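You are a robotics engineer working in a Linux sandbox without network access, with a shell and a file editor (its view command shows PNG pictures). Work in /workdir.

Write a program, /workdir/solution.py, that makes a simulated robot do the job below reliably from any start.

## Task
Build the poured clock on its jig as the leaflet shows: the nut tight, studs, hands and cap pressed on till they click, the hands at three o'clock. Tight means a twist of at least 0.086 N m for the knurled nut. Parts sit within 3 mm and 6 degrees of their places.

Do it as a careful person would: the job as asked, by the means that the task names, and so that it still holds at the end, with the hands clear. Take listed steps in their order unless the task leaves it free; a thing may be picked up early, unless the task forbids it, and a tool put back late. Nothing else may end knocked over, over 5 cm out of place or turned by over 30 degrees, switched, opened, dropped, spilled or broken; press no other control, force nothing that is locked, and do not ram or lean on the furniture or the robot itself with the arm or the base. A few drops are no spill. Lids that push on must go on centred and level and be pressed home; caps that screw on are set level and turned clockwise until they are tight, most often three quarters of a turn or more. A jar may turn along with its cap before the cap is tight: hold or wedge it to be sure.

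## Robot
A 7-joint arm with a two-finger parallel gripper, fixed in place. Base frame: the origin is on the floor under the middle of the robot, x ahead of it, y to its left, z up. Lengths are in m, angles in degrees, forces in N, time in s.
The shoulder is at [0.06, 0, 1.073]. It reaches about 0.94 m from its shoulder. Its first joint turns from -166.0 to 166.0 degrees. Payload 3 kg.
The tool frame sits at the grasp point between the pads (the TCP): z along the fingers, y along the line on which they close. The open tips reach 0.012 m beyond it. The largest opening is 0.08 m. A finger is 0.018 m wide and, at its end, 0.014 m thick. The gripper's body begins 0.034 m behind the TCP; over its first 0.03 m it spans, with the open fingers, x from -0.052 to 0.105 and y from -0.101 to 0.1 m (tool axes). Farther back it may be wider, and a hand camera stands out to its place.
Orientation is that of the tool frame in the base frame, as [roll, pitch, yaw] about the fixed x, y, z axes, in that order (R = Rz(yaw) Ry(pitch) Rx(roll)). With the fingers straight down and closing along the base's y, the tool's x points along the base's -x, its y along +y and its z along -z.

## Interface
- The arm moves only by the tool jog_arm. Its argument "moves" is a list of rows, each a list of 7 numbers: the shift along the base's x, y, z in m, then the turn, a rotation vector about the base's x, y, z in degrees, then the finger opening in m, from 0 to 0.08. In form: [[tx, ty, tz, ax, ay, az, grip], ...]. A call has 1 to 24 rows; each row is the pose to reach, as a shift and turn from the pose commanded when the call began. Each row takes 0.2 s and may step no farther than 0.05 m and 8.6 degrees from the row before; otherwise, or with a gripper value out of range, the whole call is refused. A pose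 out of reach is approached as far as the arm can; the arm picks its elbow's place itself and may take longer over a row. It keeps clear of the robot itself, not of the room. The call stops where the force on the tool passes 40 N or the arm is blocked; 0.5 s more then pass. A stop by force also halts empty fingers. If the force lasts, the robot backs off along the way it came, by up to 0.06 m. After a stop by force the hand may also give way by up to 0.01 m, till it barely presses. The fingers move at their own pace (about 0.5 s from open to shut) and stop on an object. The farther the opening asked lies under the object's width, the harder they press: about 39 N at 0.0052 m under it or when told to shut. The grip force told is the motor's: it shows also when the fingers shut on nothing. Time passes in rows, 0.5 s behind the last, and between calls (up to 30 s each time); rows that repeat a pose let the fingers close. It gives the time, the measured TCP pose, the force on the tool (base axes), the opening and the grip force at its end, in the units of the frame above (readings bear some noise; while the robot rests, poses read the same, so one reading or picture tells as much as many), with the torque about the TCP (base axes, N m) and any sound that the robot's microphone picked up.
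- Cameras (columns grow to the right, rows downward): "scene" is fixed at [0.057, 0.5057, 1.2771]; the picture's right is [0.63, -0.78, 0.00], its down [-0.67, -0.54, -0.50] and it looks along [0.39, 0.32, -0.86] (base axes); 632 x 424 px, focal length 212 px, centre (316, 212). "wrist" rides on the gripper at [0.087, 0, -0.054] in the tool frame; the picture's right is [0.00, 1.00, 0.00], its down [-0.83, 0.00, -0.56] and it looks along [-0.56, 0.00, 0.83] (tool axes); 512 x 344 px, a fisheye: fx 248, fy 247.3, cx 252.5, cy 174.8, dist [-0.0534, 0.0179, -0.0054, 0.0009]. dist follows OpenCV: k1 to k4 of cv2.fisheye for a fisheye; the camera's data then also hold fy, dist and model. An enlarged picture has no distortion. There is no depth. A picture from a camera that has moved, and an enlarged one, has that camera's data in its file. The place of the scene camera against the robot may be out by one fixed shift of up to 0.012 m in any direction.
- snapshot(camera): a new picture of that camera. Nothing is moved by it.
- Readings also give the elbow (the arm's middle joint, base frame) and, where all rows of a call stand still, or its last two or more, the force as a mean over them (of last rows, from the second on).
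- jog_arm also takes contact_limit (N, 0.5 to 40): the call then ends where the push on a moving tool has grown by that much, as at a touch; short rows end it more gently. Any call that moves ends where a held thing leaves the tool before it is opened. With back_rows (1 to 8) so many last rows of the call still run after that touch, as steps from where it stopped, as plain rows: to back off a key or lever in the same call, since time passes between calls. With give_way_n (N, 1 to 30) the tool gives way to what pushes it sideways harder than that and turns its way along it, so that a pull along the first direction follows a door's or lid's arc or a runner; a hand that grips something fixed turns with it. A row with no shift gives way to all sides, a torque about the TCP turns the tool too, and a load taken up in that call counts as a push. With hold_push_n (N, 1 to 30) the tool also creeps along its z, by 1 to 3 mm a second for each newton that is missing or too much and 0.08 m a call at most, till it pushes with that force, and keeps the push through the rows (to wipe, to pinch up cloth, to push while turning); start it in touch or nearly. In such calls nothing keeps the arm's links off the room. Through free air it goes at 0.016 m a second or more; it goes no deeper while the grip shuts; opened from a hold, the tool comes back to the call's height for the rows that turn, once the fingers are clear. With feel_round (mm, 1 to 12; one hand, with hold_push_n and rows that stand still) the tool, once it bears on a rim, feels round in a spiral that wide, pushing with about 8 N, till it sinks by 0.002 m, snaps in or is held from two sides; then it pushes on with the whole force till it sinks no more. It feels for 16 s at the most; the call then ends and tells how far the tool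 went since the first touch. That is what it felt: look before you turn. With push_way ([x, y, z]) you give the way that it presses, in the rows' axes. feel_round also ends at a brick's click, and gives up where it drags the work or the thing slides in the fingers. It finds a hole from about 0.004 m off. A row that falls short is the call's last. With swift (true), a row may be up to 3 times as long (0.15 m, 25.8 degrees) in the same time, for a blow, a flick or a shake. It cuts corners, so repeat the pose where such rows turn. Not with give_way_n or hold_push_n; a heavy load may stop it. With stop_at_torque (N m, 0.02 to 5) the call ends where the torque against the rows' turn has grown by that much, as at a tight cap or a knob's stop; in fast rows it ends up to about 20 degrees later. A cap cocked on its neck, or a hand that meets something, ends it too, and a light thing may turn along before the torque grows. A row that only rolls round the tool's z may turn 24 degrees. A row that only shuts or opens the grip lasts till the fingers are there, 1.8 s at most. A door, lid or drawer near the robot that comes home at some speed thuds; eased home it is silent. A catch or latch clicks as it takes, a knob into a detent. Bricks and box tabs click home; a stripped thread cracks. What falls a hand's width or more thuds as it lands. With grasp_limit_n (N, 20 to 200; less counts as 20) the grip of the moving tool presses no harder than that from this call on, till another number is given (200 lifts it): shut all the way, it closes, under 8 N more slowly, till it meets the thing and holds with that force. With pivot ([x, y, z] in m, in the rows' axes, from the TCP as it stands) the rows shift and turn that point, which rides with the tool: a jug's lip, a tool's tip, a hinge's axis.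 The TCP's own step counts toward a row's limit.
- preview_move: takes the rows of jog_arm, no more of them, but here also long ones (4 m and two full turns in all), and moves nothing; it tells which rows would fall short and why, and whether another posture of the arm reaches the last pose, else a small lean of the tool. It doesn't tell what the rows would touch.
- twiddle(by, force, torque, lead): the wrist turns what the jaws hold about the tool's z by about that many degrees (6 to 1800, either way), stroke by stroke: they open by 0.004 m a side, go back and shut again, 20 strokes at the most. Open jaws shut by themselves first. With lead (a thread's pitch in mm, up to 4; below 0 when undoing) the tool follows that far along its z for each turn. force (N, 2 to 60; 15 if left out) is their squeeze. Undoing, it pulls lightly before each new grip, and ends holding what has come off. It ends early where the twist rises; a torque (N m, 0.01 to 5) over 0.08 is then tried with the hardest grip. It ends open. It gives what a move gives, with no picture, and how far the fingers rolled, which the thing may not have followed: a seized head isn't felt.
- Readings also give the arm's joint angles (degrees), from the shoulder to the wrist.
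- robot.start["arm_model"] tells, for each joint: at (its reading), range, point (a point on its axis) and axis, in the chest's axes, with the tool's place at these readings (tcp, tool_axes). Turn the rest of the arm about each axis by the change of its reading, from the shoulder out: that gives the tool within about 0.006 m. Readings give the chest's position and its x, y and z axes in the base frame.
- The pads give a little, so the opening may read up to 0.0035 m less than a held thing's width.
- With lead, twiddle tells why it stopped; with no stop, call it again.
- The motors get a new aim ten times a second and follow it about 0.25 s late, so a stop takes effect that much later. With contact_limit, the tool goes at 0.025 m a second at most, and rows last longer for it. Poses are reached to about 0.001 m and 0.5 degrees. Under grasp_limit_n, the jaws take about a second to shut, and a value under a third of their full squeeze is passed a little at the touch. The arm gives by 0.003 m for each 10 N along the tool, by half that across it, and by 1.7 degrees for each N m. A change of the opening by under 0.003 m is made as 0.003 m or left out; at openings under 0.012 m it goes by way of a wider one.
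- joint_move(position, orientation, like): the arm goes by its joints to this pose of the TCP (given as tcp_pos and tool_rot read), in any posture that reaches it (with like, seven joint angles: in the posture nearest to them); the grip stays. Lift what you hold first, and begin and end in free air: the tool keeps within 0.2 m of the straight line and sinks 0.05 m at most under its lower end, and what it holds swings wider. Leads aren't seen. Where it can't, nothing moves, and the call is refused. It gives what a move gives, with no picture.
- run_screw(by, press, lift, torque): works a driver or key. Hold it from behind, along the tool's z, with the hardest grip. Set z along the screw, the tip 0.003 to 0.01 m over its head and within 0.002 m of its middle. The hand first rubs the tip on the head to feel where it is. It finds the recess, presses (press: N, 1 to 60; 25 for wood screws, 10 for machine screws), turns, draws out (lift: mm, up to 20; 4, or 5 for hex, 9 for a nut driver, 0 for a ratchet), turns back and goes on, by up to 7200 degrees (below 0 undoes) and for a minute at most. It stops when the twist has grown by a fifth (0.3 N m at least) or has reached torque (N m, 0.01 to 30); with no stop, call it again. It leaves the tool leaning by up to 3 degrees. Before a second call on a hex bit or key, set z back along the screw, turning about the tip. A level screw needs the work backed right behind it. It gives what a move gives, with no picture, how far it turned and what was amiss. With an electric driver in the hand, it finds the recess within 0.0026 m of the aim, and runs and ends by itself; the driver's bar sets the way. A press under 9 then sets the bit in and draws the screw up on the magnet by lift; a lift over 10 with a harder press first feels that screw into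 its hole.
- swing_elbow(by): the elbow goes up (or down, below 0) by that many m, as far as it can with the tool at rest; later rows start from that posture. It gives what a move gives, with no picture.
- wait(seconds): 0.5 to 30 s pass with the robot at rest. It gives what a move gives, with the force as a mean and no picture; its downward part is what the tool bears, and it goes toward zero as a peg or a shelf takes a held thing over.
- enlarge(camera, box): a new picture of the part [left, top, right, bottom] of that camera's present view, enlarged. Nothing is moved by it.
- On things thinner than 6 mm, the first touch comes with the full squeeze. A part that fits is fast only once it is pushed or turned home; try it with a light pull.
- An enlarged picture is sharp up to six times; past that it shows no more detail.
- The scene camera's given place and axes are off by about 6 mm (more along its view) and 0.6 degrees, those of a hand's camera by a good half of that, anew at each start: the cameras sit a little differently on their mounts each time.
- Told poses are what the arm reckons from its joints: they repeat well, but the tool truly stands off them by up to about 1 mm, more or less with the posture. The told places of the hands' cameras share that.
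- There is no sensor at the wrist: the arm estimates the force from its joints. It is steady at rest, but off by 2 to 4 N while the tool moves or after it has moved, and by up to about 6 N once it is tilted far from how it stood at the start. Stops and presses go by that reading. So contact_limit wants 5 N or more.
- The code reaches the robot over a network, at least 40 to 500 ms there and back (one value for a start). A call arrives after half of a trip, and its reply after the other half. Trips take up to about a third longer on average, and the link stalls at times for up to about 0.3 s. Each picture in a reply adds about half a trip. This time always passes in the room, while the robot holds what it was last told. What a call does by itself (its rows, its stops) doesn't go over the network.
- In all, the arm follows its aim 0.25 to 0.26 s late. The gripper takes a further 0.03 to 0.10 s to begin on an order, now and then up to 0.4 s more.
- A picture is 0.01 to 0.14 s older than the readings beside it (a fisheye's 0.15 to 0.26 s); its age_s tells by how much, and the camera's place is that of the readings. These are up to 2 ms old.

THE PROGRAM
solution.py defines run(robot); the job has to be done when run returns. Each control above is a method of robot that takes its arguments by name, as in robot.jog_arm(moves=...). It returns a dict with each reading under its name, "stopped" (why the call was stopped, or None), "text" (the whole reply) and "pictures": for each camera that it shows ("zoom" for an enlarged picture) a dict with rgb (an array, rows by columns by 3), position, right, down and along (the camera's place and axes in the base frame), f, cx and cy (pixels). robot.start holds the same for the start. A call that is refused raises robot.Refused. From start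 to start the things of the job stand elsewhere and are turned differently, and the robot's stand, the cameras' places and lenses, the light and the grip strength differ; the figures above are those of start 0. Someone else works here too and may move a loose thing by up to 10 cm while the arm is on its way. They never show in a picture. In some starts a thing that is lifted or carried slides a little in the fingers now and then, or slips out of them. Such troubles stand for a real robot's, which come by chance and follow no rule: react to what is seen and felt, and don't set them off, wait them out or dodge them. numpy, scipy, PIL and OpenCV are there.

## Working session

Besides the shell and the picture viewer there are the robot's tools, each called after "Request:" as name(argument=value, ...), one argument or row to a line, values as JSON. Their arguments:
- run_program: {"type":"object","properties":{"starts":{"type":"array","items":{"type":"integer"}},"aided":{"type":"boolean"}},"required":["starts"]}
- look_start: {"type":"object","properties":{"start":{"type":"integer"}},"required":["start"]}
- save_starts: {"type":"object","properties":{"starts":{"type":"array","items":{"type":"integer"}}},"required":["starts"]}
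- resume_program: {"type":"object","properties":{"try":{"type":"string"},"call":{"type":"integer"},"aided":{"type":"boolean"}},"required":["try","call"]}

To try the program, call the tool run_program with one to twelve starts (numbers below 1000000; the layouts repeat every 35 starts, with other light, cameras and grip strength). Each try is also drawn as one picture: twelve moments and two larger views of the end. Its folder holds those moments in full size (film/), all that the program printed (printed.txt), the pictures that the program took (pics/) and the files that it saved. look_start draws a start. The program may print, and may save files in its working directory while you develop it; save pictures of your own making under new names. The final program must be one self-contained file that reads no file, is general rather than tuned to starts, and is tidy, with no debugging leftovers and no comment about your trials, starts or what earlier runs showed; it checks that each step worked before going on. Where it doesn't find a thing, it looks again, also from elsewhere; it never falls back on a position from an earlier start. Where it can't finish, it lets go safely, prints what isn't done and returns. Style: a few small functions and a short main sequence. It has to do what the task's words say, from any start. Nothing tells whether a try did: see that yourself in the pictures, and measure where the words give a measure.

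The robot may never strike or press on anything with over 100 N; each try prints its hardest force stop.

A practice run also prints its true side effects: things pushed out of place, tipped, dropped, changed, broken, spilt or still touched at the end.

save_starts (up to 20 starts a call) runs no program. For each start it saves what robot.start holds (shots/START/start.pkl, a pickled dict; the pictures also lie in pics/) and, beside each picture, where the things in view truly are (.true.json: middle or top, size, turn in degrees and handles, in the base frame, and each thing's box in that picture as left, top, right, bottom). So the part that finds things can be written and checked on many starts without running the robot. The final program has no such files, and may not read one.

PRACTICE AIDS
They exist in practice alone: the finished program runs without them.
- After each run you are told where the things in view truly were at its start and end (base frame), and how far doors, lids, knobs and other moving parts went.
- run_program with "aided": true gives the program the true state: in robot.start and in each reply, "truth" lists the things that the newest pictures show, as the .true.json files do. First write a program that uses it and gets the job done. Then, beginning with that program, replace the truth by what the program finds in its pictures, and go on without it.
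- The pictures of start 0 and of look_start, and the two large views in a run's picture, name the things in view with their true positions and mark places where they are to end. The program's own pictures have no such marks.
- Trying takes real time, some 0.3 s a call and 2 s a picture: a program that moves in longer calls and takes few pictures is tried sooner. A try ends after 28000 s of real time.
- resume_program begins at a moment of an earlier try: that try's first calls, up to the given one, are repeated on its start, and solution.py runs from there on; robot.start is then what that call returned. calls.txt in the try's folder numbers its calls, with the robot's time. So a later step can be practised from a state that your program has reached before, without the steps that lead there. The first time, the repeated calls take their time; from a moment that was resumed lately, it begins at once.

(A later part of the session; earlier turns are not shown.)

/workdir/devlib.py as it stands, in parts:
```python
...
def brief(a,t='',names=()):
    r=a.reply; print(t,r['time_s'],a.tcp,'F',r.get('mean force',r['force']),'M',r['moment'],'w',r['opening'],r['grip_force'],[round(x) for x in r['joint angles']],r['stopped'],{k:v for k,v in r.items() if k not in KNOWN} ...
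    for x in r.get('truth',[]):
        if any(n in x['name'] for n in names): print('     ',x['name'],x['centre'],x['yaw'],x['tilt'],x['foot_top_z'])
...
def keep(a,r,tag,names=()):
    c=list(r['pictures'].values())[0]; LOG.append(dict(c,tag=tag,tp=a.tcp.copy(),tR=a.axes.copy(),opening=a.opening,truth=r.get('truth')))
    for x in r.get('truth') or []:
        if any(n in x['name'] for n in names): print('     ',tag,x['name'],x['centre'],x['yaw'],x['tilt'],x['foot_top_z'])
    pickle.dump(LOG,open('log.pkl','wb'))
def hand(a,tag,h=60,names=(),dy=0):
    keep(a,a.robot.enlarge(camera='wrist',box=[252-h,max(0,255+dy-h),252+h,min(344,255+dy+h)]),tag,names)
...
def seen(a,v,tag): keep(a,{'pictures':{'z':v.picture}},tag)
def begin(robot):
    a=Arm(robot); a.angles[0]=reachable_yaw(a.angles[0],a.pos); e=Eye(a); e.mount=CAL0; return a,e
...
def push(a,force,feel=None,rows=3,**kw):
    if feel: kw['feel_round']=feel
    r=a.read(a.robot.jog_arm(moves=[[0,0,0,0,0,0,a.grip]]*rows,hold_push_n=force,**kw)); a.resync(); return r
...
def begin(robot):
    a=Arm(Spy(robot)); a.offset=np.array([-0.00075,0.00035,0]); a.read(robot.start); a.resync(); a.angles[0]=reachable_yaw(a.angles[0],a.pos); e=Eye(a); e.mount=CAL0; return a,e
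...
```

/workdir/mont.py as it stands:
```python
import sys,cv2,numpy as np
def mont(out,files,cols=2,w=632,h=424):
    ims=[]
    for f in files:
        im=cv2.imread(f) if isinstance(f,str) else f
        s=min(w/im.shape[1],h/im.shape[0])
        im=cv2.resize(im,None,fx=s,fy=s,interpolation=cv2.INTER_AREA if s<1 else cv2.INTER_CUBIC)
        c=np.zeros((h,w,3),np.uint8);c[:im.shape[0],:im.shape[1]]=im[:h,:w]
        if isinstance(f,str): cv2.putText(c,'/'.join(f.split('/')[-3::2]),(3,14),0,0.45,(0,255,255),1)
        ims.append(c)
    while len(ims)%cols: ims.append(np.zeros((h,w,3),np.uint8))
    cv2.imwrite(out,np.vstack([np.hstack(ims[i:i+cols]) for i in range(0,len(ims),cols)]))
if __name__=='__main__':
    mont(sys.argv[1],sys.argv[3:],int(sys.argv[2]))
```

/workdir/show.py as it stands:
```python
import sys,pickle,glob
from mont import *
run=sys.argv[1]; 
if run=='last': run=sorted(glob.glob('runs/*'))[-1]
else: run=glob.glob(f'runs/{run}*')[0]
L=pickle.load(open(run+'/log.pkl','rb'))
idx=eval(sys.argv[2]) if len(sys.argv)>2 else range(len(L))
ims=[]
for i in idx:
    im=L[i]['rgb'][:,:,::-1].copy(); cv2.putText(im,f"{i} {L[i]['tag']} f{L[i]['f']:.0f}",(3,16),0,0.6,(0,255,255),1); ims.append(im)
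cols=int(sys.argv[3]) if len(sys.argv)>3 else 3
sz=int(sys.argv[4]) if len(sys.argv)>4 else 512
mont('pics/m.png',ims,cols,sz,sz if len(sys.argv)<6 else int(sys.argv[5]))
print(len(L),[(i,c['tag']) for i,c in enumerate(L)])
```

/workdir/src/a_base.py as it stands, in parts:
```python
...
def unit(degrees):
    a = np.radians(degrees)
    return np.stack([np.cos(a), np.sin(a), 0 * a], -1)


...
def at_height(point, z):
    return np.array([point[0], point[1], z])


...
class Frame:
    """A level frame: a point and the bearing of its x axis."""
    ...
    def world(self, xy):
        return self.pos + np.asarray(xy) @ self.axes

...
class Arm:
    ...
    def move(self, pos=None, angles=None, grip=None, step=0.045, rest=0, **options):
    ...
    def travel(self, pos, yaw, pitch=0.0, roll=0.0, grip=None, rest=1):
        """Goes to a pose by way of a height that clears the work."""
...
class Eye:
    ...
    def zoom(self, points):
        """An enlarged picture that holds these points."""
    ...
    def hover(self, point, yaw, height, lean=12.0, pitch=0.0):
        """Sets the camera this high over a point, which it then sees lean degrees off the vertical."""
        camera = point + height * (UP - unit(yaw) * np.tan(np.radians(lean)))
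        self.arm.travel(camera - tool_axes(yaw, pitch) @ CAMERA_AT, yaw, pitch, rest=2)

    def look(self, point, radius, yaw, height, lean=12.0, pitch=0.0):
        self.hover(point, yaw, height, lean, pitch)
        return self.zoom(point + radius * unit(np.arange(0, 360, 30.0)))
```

View /workdir/pics/m.png

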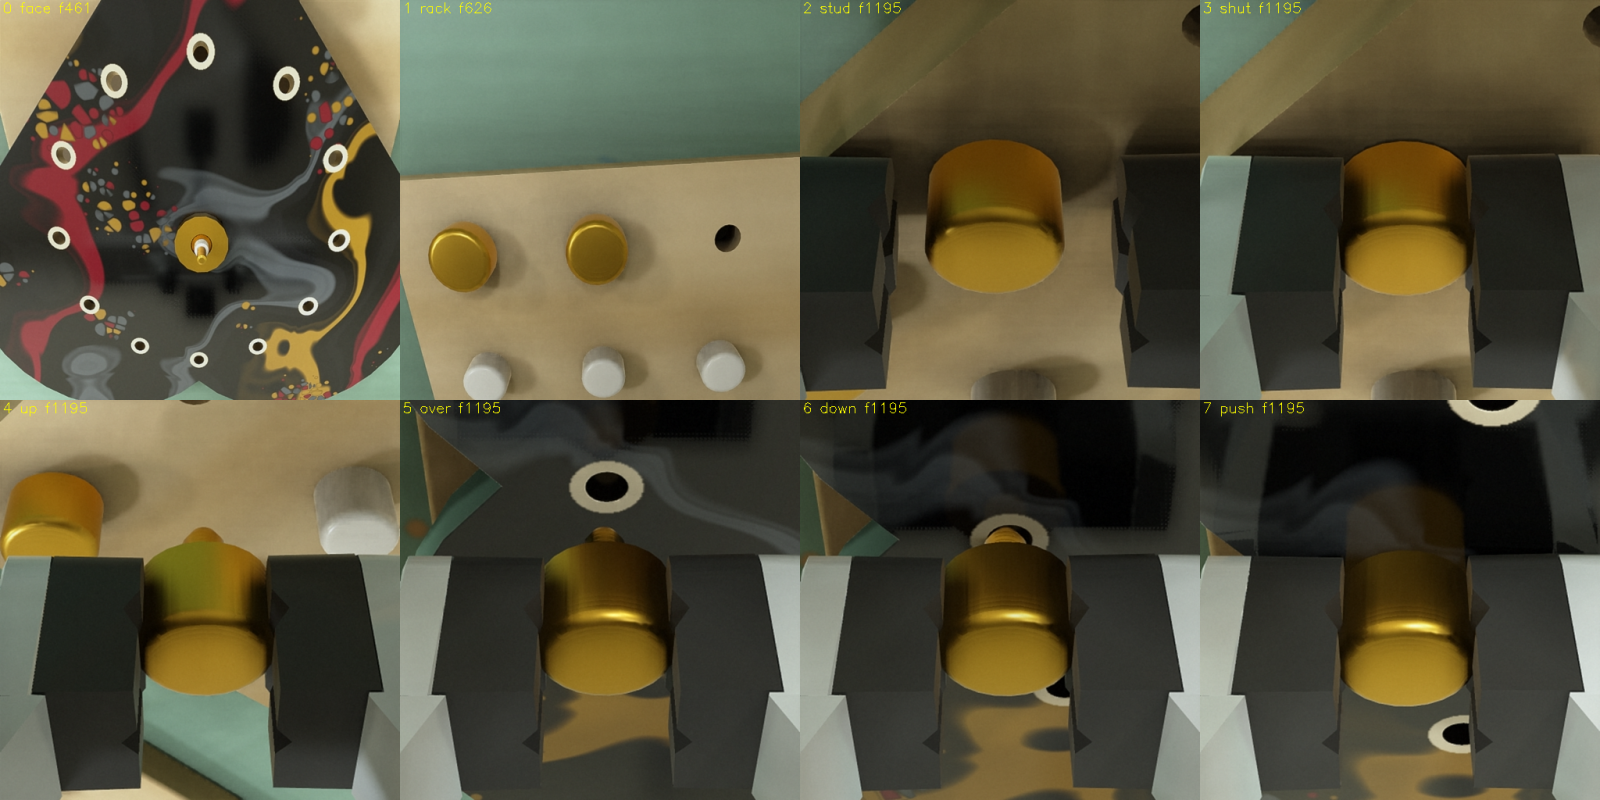

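```bash
cd /workdir
cat > x9.py <<'EOF'
def run(robot):
    a,e=begin(robot); N=('hand','cap'); robot=a.robot
    S=np.array([0.3072,0.5194,0]); F=Frame(S,-45.5)
    a.move(grip=0.035); a.move(at_height(a.pos,0.86))
    Hh=np.array([0.4933,0.2477,0.763]); M=np.array([0.5579,0.2114,0.763]); C=Frame([0.4209,0.1786,0.768],-49).world([0.06,0.05])
    v=e.look(Hh+0.015*unit(-49),0.035,41,0.12); seen(a,v,'hour')
    seen(a,e.zoom(M+0.02*unit(41)+0.04*unit(np.arange(0,360,30.))),'minute')
    for P,yaw,to,z0,z1,tag in [(Hh,-49,-45.5,0.7685,0.806,'hour'),(M,41,44.5,0.7685,0.814,'min'),(C,41,45,0.7715,0.822,'cap')]:
        a.travel(at_height(P,0.79),yaw,grip=0.026); a.move(at_height(P,z0),step=0.005,rest=2,contact_limit=8); brief(a,tag); hand(a,tag,70,N)
        a.move(grip=0.0,rest=4); brief(a,'shut')
        a.move(at_height(P,0.80),step=0.01,rest=1); hand(a,'up',70,N)
        a.travel(at_height(S,0.835),to); brief(a,'over'); hand(a,'over',70,N)
        if a.opening<0.008: return
        a.move(at_height(S,z1),step=0.002,contact_limit=6); brief(a,'down'); hand(a,'down',70,N)
        r=push(a,20); brief(a,'push'); hand(a,'push',70,N)
        a.move(grip=0.026,rest=2); hand(a,'open',70,N); a.move(at_height(S,0.86))
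    v=e.look(at_height(S,0.80),0.06,45,0.14); seen(a,v,'face')
    v=e.look(at_height(S,0.80),0.025,45,0.11,lean=50); seen(a,v,'face')
EOF
cat src/a_base.py src/b_fit.py devlib.py x9.py > solution.py
```

```text
(no output)
```

Request:
resume_program(
  try="017_start0",
  call=115,
  aided=true,
)

```text
start 0: the program ran to its end; ended at 418 s after 55 calls; force stops 0; side effects: none; picture: runs/021_start0/film.png
truly, at the start (base frame, m): clock movement middle [0.196, 0.361, 0.769], turned 120.0 degrees; heart clock face middle [0.145, 0.674, 0.776], turned -61.0 degrees; rubber washer middle [0.422, 0.179, 0.758], turned 131.0 degrees; brass washer middle [0.461, 0.133, 0.758], turned 131.0 degrees; gold hour stud middle [0.373, 0.443, 0.752], turned -68.0 degrees; gold hour stud middle [0.424, 0.426, 0.748], turned -3.0 degrees; gold hour stud middle [0.381, 0.284, 0.755], turned 138.0 degrees; gold hour stud middle [0.406, 0.261, 0.755], turned 138.0 degrees; white hour stud middle [0.411, 0.461, 0.748], turned 143.0 degrees; white hour stud middle [0.379, 0.33, 0.755], turned 138.0 degrees; white hour stud middle [0.403, 0.308, 0.755], turned 138.0 degrees; white hour stud middle [0.428, 0.286, 0.755], turned 138.0 degrees; white hour stud middle [0.516, 0.438, 0.748], turned -48.0 degrees; white hour stud middle [0.505, 0.496, 0.748], turned -2.0 degrees; white hour stud middle [0.557, 0.446, 0.748], turned 76.0 degrees; white hour stud middle [0.45, 0.311, 0.755], turned 138.0 degrees
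truly, at the end (base frame, m): clock movement middle [0.315, 0.527, 0.787], turned -45.0 degrees; heart clock face middle [0.304, 0.515, 0.781], turned -46.0 degrees; brass washer middle [0.308, 0.519, 0.786], turned 122.0 degrees; gold hour stud middle [0.373, 0.443, 0.752], turned -68.0 degrees; gold hour stud middle [0.424, 0.426, 0.748], turned -3.0 degrees; gold hour stud middle [0.381, 0.284, 0.755], turned 138.0 degrees; white hour stud middle [0.379, 0.33, 0.755], turned 138.0 degrees; white hour stud middle [0.403, 0.308, 0.755], turned 138.0 degrees; white hour stud middle [0.428, 0.286, 0.755], turned 138.0 degrees; white hour stud middle [0.516, 0.438, 0.748], turned -48.0 degrees; white hour stud middle [0.505, 0.496, 0.748], turned -2.0 degrees; white hour stud middle [0.557, 0.446, 0.748], turned 76.0 degrees; white hour stud middle [0.45, 0.311, 0.755], turned 138.0 degrees; knurled nut middle [0.308, 0.52, 0.79], turned 125.0 degrees; hour hand middle [0.32, 0.508, 0.8], turned -46.0 degrees; minute hand middle [0.325, 0.536, 0.807], turned -45.0 degrees
ne {}
      min minute hand [0.577, 0.226, 0.76] -49.0 0 [0.757, 0.763]
shut 383.7 [0.5583 0.2109 0.7604] F [-1.04, -1.38, -0.13] M [0.14, -0.12, 0.06] w 0.0129 39.1 [31, 33, -7, 126, 10, 22, -25] None {}
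      up minute hand [0.576, 0.226, 0.792] -49.0 0 [0.789, 0.795]
over 392.5 [0.3075 0.5193 0.8273] F [-1.1, -0.4, -0.1] M [0.05, 0.0, -0.01] w 0.0129 38.3 [64, 27, 1, 122, 0, 32, 20] None {}
      over hour hand [0.32, 0.508, 0.8] -46.0 0 [0.796, 0.803]
      over minute hand [0.325, 0.536, 0.827] -45.0 0 [0.824, 0.831]
  # 38 jog_arm 395.6 [0.3078, 0.5189, 0.8146] w 0.0129 stopped in row 9: the force on the tool changed by as much as was asked; the commanded pose now lies on the ro {}
down 395.6 [0.3071 0.5192 0.8146] F [0.5, -0.5, 1.2] M [0.0, -0.03, -0.06] w 0.0129 38.3 [64, 28, 1, 121, 0, 31, 20] stopped in row 9: the force on the tool changed by as much as was asked; the commanded pose now lies on the row's line, as far along as the tool got {'stopped in row 9': "the force on the tool changed by as much as was asked; the commanded pose now lies on the row's line, as far along as the tool got"}
      down hour hand [0.319, 0.508, 0.8] -46.0 0 [0.796, 0.803]
      down minute hand [0.324, 0.536, 0.815] -45.0 0 [0.811, 0.818]
push 397.5 [0.3074 0.5197 0.8143] F [-1.6, -4.05, 15.64] M [-0.14, 0.07, 0.08] w 0.0129 39.1 [64, 28, 1, 121, 0, 30, 20] None {}
      push hour hand [0.32, 0.508, 0.8] -46.0 0 [0.796, 0.803]
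      push minute hand [0.325, 0.536, 0.814] -45.0 0 [0.811, 0.818]
      open hour hand [0.32, 0.508, 0.8] -46.0 0 [0.796, 0.803]
      open minute hand [0.325, 0.536, 0.807] -45.0 4 [0.801, 0.812]
cap 407.7 [0.4975 0.1651 0.7624] F [-0.61, -0.1, 0.7] M [0.05, -0.06, -0.03] w 0.0257 0.0 [30, 26, -7, 141, 11, 14, -29] None {}
      cap minute hand [0.325, 0.536, 0.807] -45.0 4 [0.801, 0.812]
      cap centre cap [0.499, 0.166, 0.763] 131.0 0 [0.757, 0.768]
shut 410.2 [0.4977 0.1651 0.7628] F [-0.3, -0.56, 1.48] M [-0.1, -0.11, 0.04] w 0.0113 39.0 [30, 26, -7, 141, 11, 14, -29] None {}
  # 50 jog_arm 411.8 [0.4982, 0.1652, 0.7913] w 0.0 stopped in row 4: the held thing left the tool; the commanded pose is now the measured one {}
      up minute hand [0.325, 0.536, 0.807] -45.0 4 [0.801, 0.812]
over 417.5 [0.3069 0.5197 0.8351] F [-0.1, -0.7, -0.5] M [0.02, 0.01, 0.0] w 0.0 29.7 [62, 26, 2, 122, -2, 33, 21] None {}
      over hour hand [0.32, 0.508, 0.8] -46.0 0 [0.796, 0.803]
      over minute hand [0.325, 0.536, 0.807] -45.0 4 [0.801, 0.812]
```

```bash
cd /workdir && cat runs/021_start0/printed.txt | cut -c1-230; python show.py last "range(20)" 6 300
```

```text
hour 354.1 [0.4926 0.2478 0.7687] F [0.1, 0.17, 1.05] M [-0.1, -0.14, -0.13] w 0.0257 0.1 [49, 28, -16, 134, 24, 20, 61] None {}
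      hour hour hand [0.505, 0.235, 0.76] -49.0 0 [0.757, 0.763]
      hour minute hand [0.577, 0.227, 0.76] -49.0 0 [0.757, 0.763]
shut 356.5 [0.4926 0.2478 0.7689] F [0.1, 0.21, 1.48] M [-0.1, -0.16, -0.14] w 0.0129 39.0 [49, 28, -16, 135, 24, 20, 61] None {}
      up hour hand [0.505, 0.235, 0.791] -49.0 0 [0.788, 0.794]
      up minute hand [0.577, 0.226, 0.76] -49.0 0 [0.757, 0.763]
      up centre cap [0.499, 0.166, 0.763] 131.0 0 [0.757, 0.768]
over 363.7 [0.307  0.5194 0.8345] F [-0.4, 0.3, 0.0] M [-0.06, 0.05, -0.09] w 0.0129 38.9 [78, 26, -14, 122, 12, 33, 102] None {}
      over hour hand [0.32, 0.507, 0.826] -46.0 0 [0.823, 0.829]
      over minute hand [0.577, 0.226, 0.76] -49.0 0 [0.757, 0.763]
  # 20 jog_arm 368.1 [0.3077, 0.5198, 0.8094] w 0.0129 stopped in row 15: the force on the tool changed by as much as was asked; the commanded pose now lies on the r {}
down 368.1 [0.307  0.5202 0.8094] F [-0.9, -0.1, 1.0] M [-0.22, -0.07, -0.19] w 0.0129 38.8 [78, 30, -12, 121, 13, 30, 101] stopped in row 15: the force on the tool changed by as much as was asked; the commanded pose now lies on t
      down hour hand [0.32, 0.508, 0.801] -46.0 0 [0.798, 0.804]
      down minute hand [0.577, 0.226, 0.76] -49.0 0 [0.757, 0.763]
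  # 22 jog_arm 370.1 [0.3076, 0.5197, 0.8081] w 0.0129  {'heard': 'snap'}
push 370.1 [0.3069 0.5201 0.8081] F [-4.06, -4.15, 15.23] M [-0.38, 0.02, -0.09] w 0.0129 39.2 [77, 30, -12, 121, 13, 30, 101] None {'heard': 'snap'}
      push hour hand [0.32, 0.508, 0.799] -46.0 0 [0.796, 0.803]
      push minute hand [0.577, 0.226, 0.76] -49.0 0 [0.757, 0.763]
      open hour hand [0.32, 0.508, 0.8] -46.0 0 [0.796, 0.803]
      open minute hand [0.577, 0.226, 0.76] -49.0 0 [0.757, 0.763]
min 381.2 [0.5583 0.2108 0.7603] F [-0.75, -1.3, -0.17] M [0.17, -0.12, 0.05] w 0.0257 0.1 [31, 33, -7, 126, 10, 22, -25] None {}
      min minute hand [0.577, 0.226, 0.76] -49.0 0 [0.757, 0.763]
shut 383.7 [0.5583 0.2109 0.7604] F [-1.04, -1.38, -0.13] M [0.14, -0.12, 0.06] w 0.0129 39.1 [31, 33, -7, 126, 10, 22, -25] None {}
      up minute hand [0.576, 0.226, 0.792] -49.0 0 [0.789, 0.795]
over 392.5 [0.3075 0.5193 0.8273] F [-1.1, -0.4, -0.1] M [0.05, 0.0, -0.01] w 0.0129 38.3 [64, 27, 1, 122, 0, 32, 20] None {}
      over hour hand [0.32, 0.508, 0.8] -46.0 0 [0.796, 0.803]
      over minute hand [0.325, 0.536, 0.827] -45.0 0 [0.824, 0.831]
  # 38 jog_arm 395.6 [0.3078, 0.5189, 0.8146] w 0.0129 stopped in row 9: the force on the tool changed by as much as was asked; the commanded pose now lies on the ro {}
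down 395.6 [0.3071 0.5192 0.8146] F [0.5, -0.5, 1.2] M [0.0, -0.03, -0.06] w 0.0129 38.3 [64, 28, 1, 121, 0, 31, 20] stopped in row 9: the force on the tool changed by as much as was asked; the commanded pose now lies on the row's
      down hour hand [0.319, 0.508, 0.8] -46.0 0 [0.796, 0.803]
      down minute hand [0.324, 0.536, 0.815] -45.0 0 [0.811, 0.818]
push 397.5 [0.3074 0.5197 0.8143] F [-1.6, -4.05, 15.64] M [-0.14, 0.07, 0.08] w 0.0129 39.1 [64, 28, 1, 121, 0, 30, 20] None {}
      push hour hand [0.32, 0.508, 0.8] -46.0 0 [0.796, 0.803]
      push minute hand [0.325, 0.536, 0.814] -45.0 0 [0.811, 0.818]
      open hour hand [0.32, 0.508, 0.8] -46.0 0 [0.796, 0.803]
      open minute hand [0.325, 0.536, 0.807] -45.0 4 [0.801, 0.812]
cap 407.7 [0.4975 0.1651 0.7624] F [-0.61, -0.1, 0.7] M [0.05, -0.06, -0.03] w 0.0257 0.0 [30, 26, -7, 141, 11, 14, -29] None {}
      cap minute hand [0.325, 0.536, 0.807] -45.0 4 [0.801, 0.812]
      cap centre cap [0.499, 0.166, 0.763] 131.0 0 [0.757, 0.768]
shut 410.2 [0.4977 0.1651 0.7628] F [-0.3, -0.56, 1.48] M [-0.1, -0.11, 0.04] w 0.0113 39.0 [30, 26, -7, 141, 11, 14, -29] None {}
  # 50 jog_arm 411.8 [0.4982, 0.1652, 0.7913] w 0.0 stopped in row 4: the held thing left the tool; the commanded pose is now the measured one {}
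      up minute hand [0.325, 0.536, 0.807] -45.0 4 [0.801, 0.812]
over 417.5 [0.3069 0.5197 0.8351] F [-0.1, -0.7, -0.5] M [0.02, 0.01, 0.0] w 0.0 29.7 [62, 26, 2, 122, -2, 33, 21] None {}
      over hour hand [0.32, 0.508, 0.8] -46.0 0 [0.796, 0.803]
      over minute hand [0.325, 0.536, 0.807] -45.0 4 [0.801, 0.812]Traceback (most recent call last):
  File "/workdir/show.py", line 10, in <module>
    im=L[i]['rgb'][:,:,::-1].copy(); cv2.putText(im,f"{i} {L[i]['tag']} f{L[i]['f']:.0f}",(3,16),0,0.6,(0,255,255),1); ims.append(im)
       ~^^^
IndexError: list index out of range
```

```bash
cd /workdir && python show.py last "range(17)" 6 300
```

```text
17 [(0, 'hour'), (1, 'minute'), (2, 'hour'), (3, 'up'), (4, 'over'), (5, 'down'), (6, 'push'), (7, 'open'), (8, 'min'), (9, 'up'), (10, 'over'), (11, 'down'), (12, 'push'), (13, 'open'), (14, 'cap'), (15, 'up'), (16, 'over')]
```

View /workdir/pics/m.png

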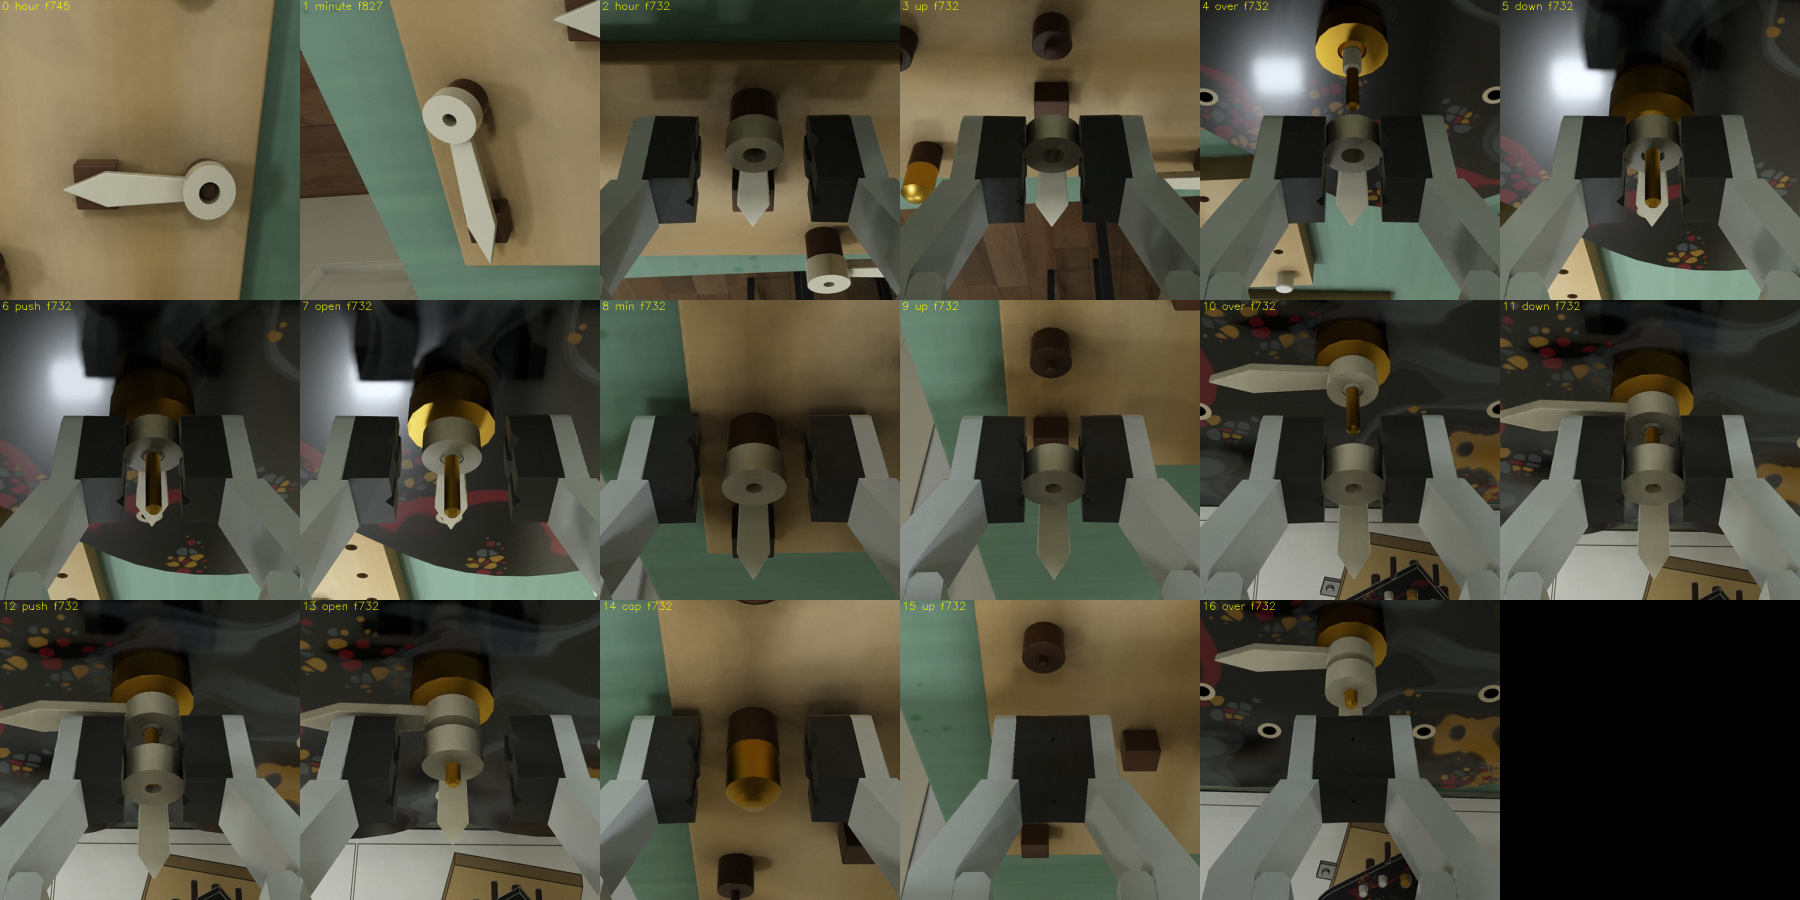

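View /workdir/runs/021_start0/film.png

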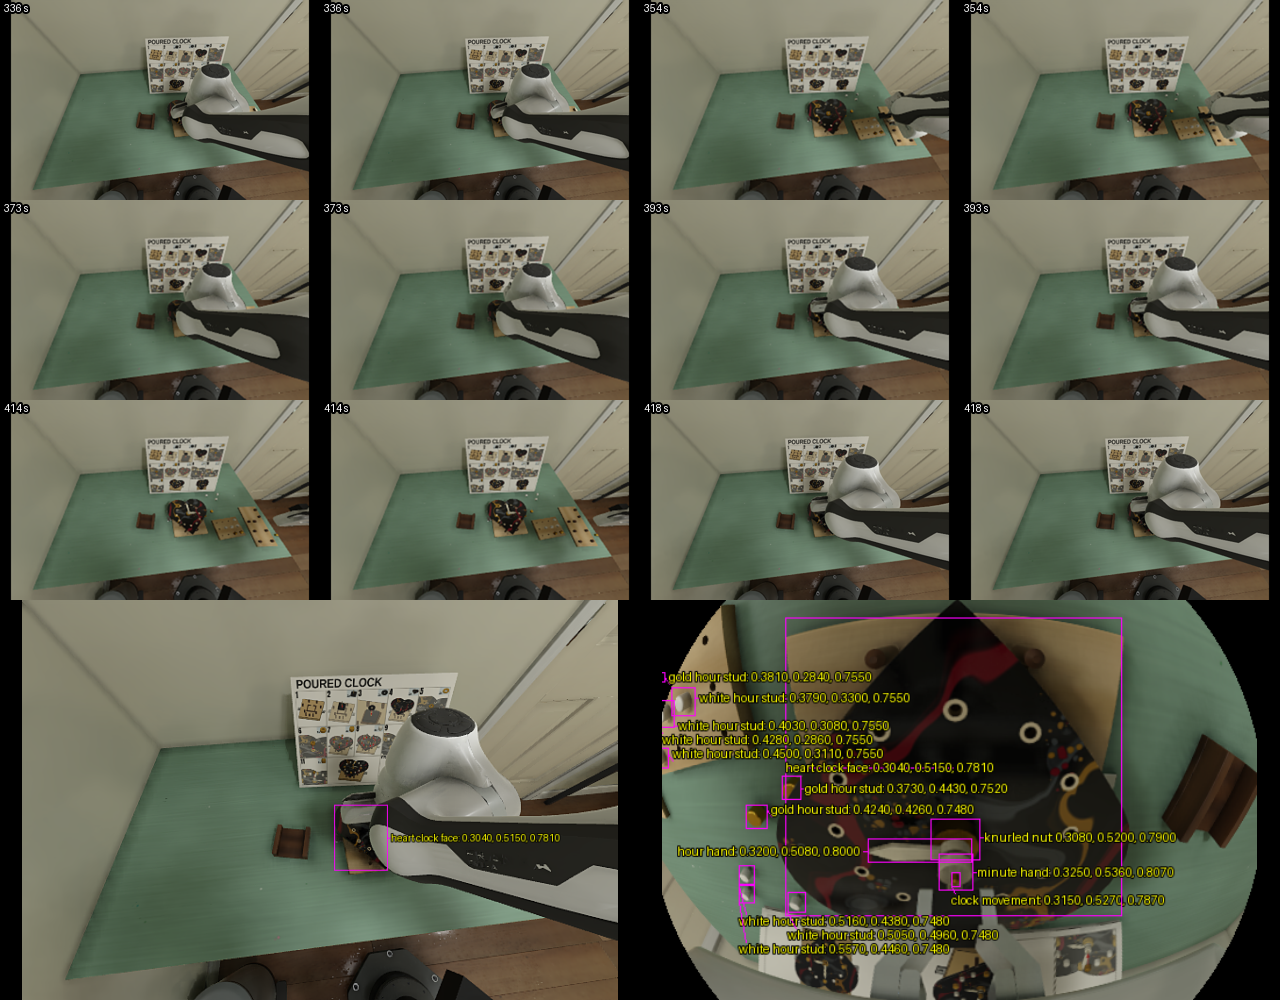

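```bash
cd /workdir && ls runs/021_start0 runs/021_start0/film; tail -22 runs/021_start0/calls.txt | cut -c1-200; grep -h "left the tool" runs/*/printed.txt | cut -c1-200; grep -c . runs/011*/calls.txt; cut -c1-160 runs/011*/calls.txt | head -20
```

```text
runs/021_start0:
calls.txt
film
film.png
log.pkl
pics
printed.txt
solution.py

runs/021_start0/film:
00_336s.png
01_336s.png
02_354s.png
03_354s.png
04_373s.png
05_373s.png
06_393s.png
07_393s.png
08_414s.png
09_414s.png
10_418s.png
11_418s.png
149 387.2 s jog_arm
150 390.6 s jog_arm
151 392.5 s jog_arm
152 392.9 s enlarge
153 395.6 s jog_arm
154 395.9 s enlarge
155 397.5 s jog_arm
156 397.8 s enlarge
157 400.0 s jog_arm
158 400.4 s enlarge
159 401.7 s jog_arm
160 404.3 s jog_arm
161 405.7 s jog_arm
162 407.7 s jog_arm
163 408.0 s enlarge
164 410.2 s jog_arm
165 411.8 s jog_arm
166 412.1 s enlarge
167 413.5 s jog_arm
168 416.1 s jog_arm
169 417.5 s jog_arm
170 417.8 s enlarge
  # 50 jog_arm 411.8 [0.4982, 0.1652, 0.7913] w 0.0 stopped in row 4: the held thing left the tool; the commanded pose is now the measured one {}
38
1 0.2 s snapshot
2 4.3 s jog_arm
3 5.5 s jog_arm
4 8.7 s jog_arm
5 11.2 s jog_arm
6 12.9 s jog_arm
7 13.9 s jog_arm
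8 19.6 s jog_arm
9 20.5 s jog_arm
10 21.9 s jog_arm
11 23.4 s jog_arm
12 35.0 s jog_arm
13 35.3 s enlarge
14 37.0 s jog_arm
15 38.2 s jog_arm
16 39.2 s jog_arm
17 42.6 s jog_arm
18 42.9 s enlarge
19 46.3 s jog_arm
20 47.7 s jog_arm
```

```bash
cd /workdir && python -c "
import cv2
im=cv2.imread('runs/021_start0/film/08_414s.png'); print(im.shape)
h,w=im.shape[:2]
cv2.imwrite('pics/m.png',cv2.resize(im[int(h*.42):int(h*.85),int(w*.6):],None,fx=5,fy=5,interpolation=cv2.INTER_CUBIC))"
cat > x10.py <<'EOF'
def run(robot):
    a,e=begin(robot); N=('hand','cap'); robot=a.robot
    C=Frame([0.4209,0.1786,0.748],-49).world([0.06,0.05])
    a.move(at_height(a.pos,0.86),grip=0.06)
    e.hover(C,41,0.25); keep(a,robot.snapshot(camera='wrist'),'wide',N)
    seen(a,e.zoom(C+0.08*unit(np.arange(0,360,30.))),'zoom')
    e.hover(C,-49,0.25); keep(a,robot.snapshot(camera='wrist'),'wide',N)
    seen(a,e.zoom(C+0.08*unit(np.arange(0,360,30.))),'zoom')
EOF
cat src/a_base.py src/b_fit.py devlib.py x10.py > solution.py
```

```text
(400, 640, 3)
```

View /workdir/pics/m.png

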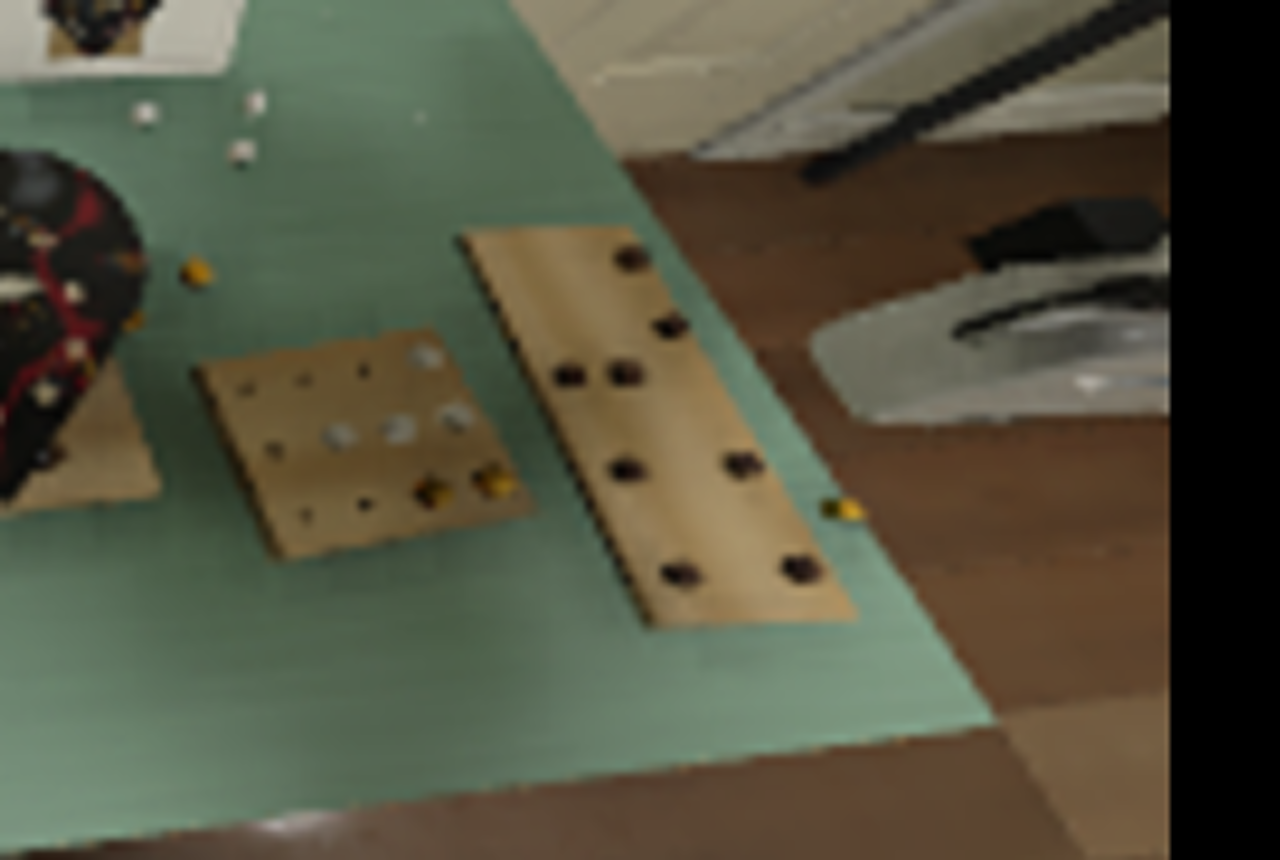

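Request:
resume_program(
  try="021_start0",
  call=165,
  aided=true,
)

```text
start 0: the program ran to its end; ended at 420 s after 8 calls; force stops 0; side effects: none; picture: runs/022_start0/film.png
truly, at the start (base frame, m): clock movement middle [0.196, 0.361, 0.769], turned 120.0 degrees; heart clock face middle [0.145, 0.674, 0.776], turned -61.0 degrees; rubber washer middle [0.422, 0.179, 0.758], turned 131.0 degrees; brass washer middle [0.461, 0.133, 0.758], turned 131.0 degrees; gold hour stud middle [0.373, 0.443, 0.752], turned -68.0 degrees; gold hour stud middle [0.424, 0.426, 0.748], turned -3.0 degrees; gold hour stud middle [0.381, 0.284, 0.755], turned 138.0 degrees; gold hour stud middle [0.406, 0.261, 0.755], turned 138.0 degrees; white hour stud middle [0.411, 0.461, 0.748], turned 143.0 degrees; white hour stud middle [0.379, 0.33, 0.755], turned 138.0 degrees; white hour stud middle [0.403, 0.308, 0.755], turned 138.0 degrees; white hour stud middle [0.428, 0.286, 0.755], turned 138.0 degrees; white hour stud middle [0.516, 0.438, 0.748], turned -48.0 degrees; white hour stud middle [0.505, 0.496, 0.748], turned -2.0 degrees; white hour stud middle [0.557, 0.446, 0.748], turned 76.0 degrees; white hour stud middle [0.45, 0.311, 0.755], turned 138.0 degrees
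truly, at the end (base frame, m): heart clock face middle [0.304, 0.515, 0.781], turned -46.0 degrees; gold hour stud middle [0.424, 0.426, 0.748], turned -3.0 degrees; gold hour stud middle [0.381, 0.284, 0.755], turned 138.0 degrees; gold hour stud middle [0.406, 0.261, 0.755], turned 138.0 degrees; white hour stud middle [0.379, 0.33, 0.755], turned 138.0 degrees; white hour stud middle [0.403, 0.308, 0.755], turned 138.0 degrees; white hour stud middle [0.428, 0.286, 0.755], turned 138.0 degrees; white hour stud middle [0.516, 0.438, 0.748], turned -48.0 degrees; white hour stud middle [0.557, 0.446, 0.748], turned 76.0 degrees; white hour stud middle [0.45, 0.311, 0.755], turned 138.0 degrees; knurled nut middle [0.308, 0.52, 0.79], turned 125.0 degrees; hour hand middle [0.317, 0.506, 0.8], turned -60.0 degrees; minute hand middle [0.325, 0.537, 0.807], turned -45.0 degrees; centre cap middle [0.522, 0.133, 0.746], turned -154.0 degrees; parts board middle [0.504, 0.211, 0.75], turned -49.0 degrees; stud rack middle [0.391, 0.319, 0.747], turned -42.0 degrees
      wide hour hand [0.317, 0.506, 0.8] -60.0 0 [0.796, 0.803]
      wide minute hand [0.325, 0.537, 0.807] -45.0 4 [0.802, 0.812]
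      wide minute hand [0.325, 0.537, 0.807] -45.0 4 [0.802, 0.812]
      wide centre cap [0.522, 0.133, 0.746] -154.0 90 [0.738, 0.754]
```

```bash
cd /workdir && python show.py last "range(4)" 2 700; cat runs/022_start0/printed.txt | cut -c1-200; tail -12 runs/022_start0/calls.txt; diff <(head -165 runs/022_start0/calls.txt) <(head -165 runs/021_start0/calls.txt) | head -20; python - <<'EOF'
import cv2,glob
fs=sorted(glob.glob('/workdir/runs/022_start0/film/*'))
print(fs)
EOF
```

```text
4 [(0, 'wide'), (1, 'zoom'), (2, 'wide'), (3, 'zoom')]
      wide hour hand [0.317, 0.506, 0.8] -60.0 0 [0.796, 0.803]
      wide minute hand [0.325, 0.537, 0.807] -45.0 4 [0.802, 0.812]
      wide minute hand [0.325, 0.537, 0.807] -45.0 4 [0.802, 0.812]
      wide centre cap [0.522, 0.133, 0.746] -154.0 90 [0.738, 0.754]
162 406.2 s jog_arm
163 406.5 s enlarge
164 408.7 s jog_arm
165 410.3 s jog_arm
166 410.6 s snapshot
167 412.1 s jog_arm
168 413.9 s jog_arm
169 414.2 s snapshot
170 414.7 s enlarge
171 418.5 s jog_arm
172 418.8 s snapshot
173 419.2 s enlarge
135,138c135,138
< 135 367.7 s jog_arm
< 136 368.0 s enlarge
< 137 369.6 s jog_arm
< 138 370.0 s enlarge
---
> 135 368.1 s jog_arm
> 136 368.5 s enlarge
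> 137 370.1 s jog_arm
> 138 370.5 s enlarge
140,142c140,142
< 140 373.0 s enlarge
< 141 374.4 s jog_arm
< 142 377.4 s jog_arm
---
> 140 373.1 s enlarge
> 141 374.5 s jog_arm
> 142 377.5 s jog_arm
145,147c145,147
< 145 381.5 s enlarge
['/workdir/runs/022_start0/film/00_336s.png', '/workdir/runs/022_start0/film/01_336s.png', '/workdir/runs/022_start0/film/02_354s.png', '/workdir/runs/022_start0/film/03_354s.png', '/workdir/runs/022_start0/film/04_373s.png', '/workdir/runs/022_start0/film/05_373s.png', '/workdir/runs/022_start0/film/06_394s.png', '/workdir/runs/022_start0/film/07_394s.png', '/workdir/runs/022_start0/film/08_418s.png', '/workdir/runs/022_start0/film/09_418s.png', '/workdir/runs/022_start0/film/10_420s.png', '/workdir/runs/022_start0/film/11_420s.png']
```

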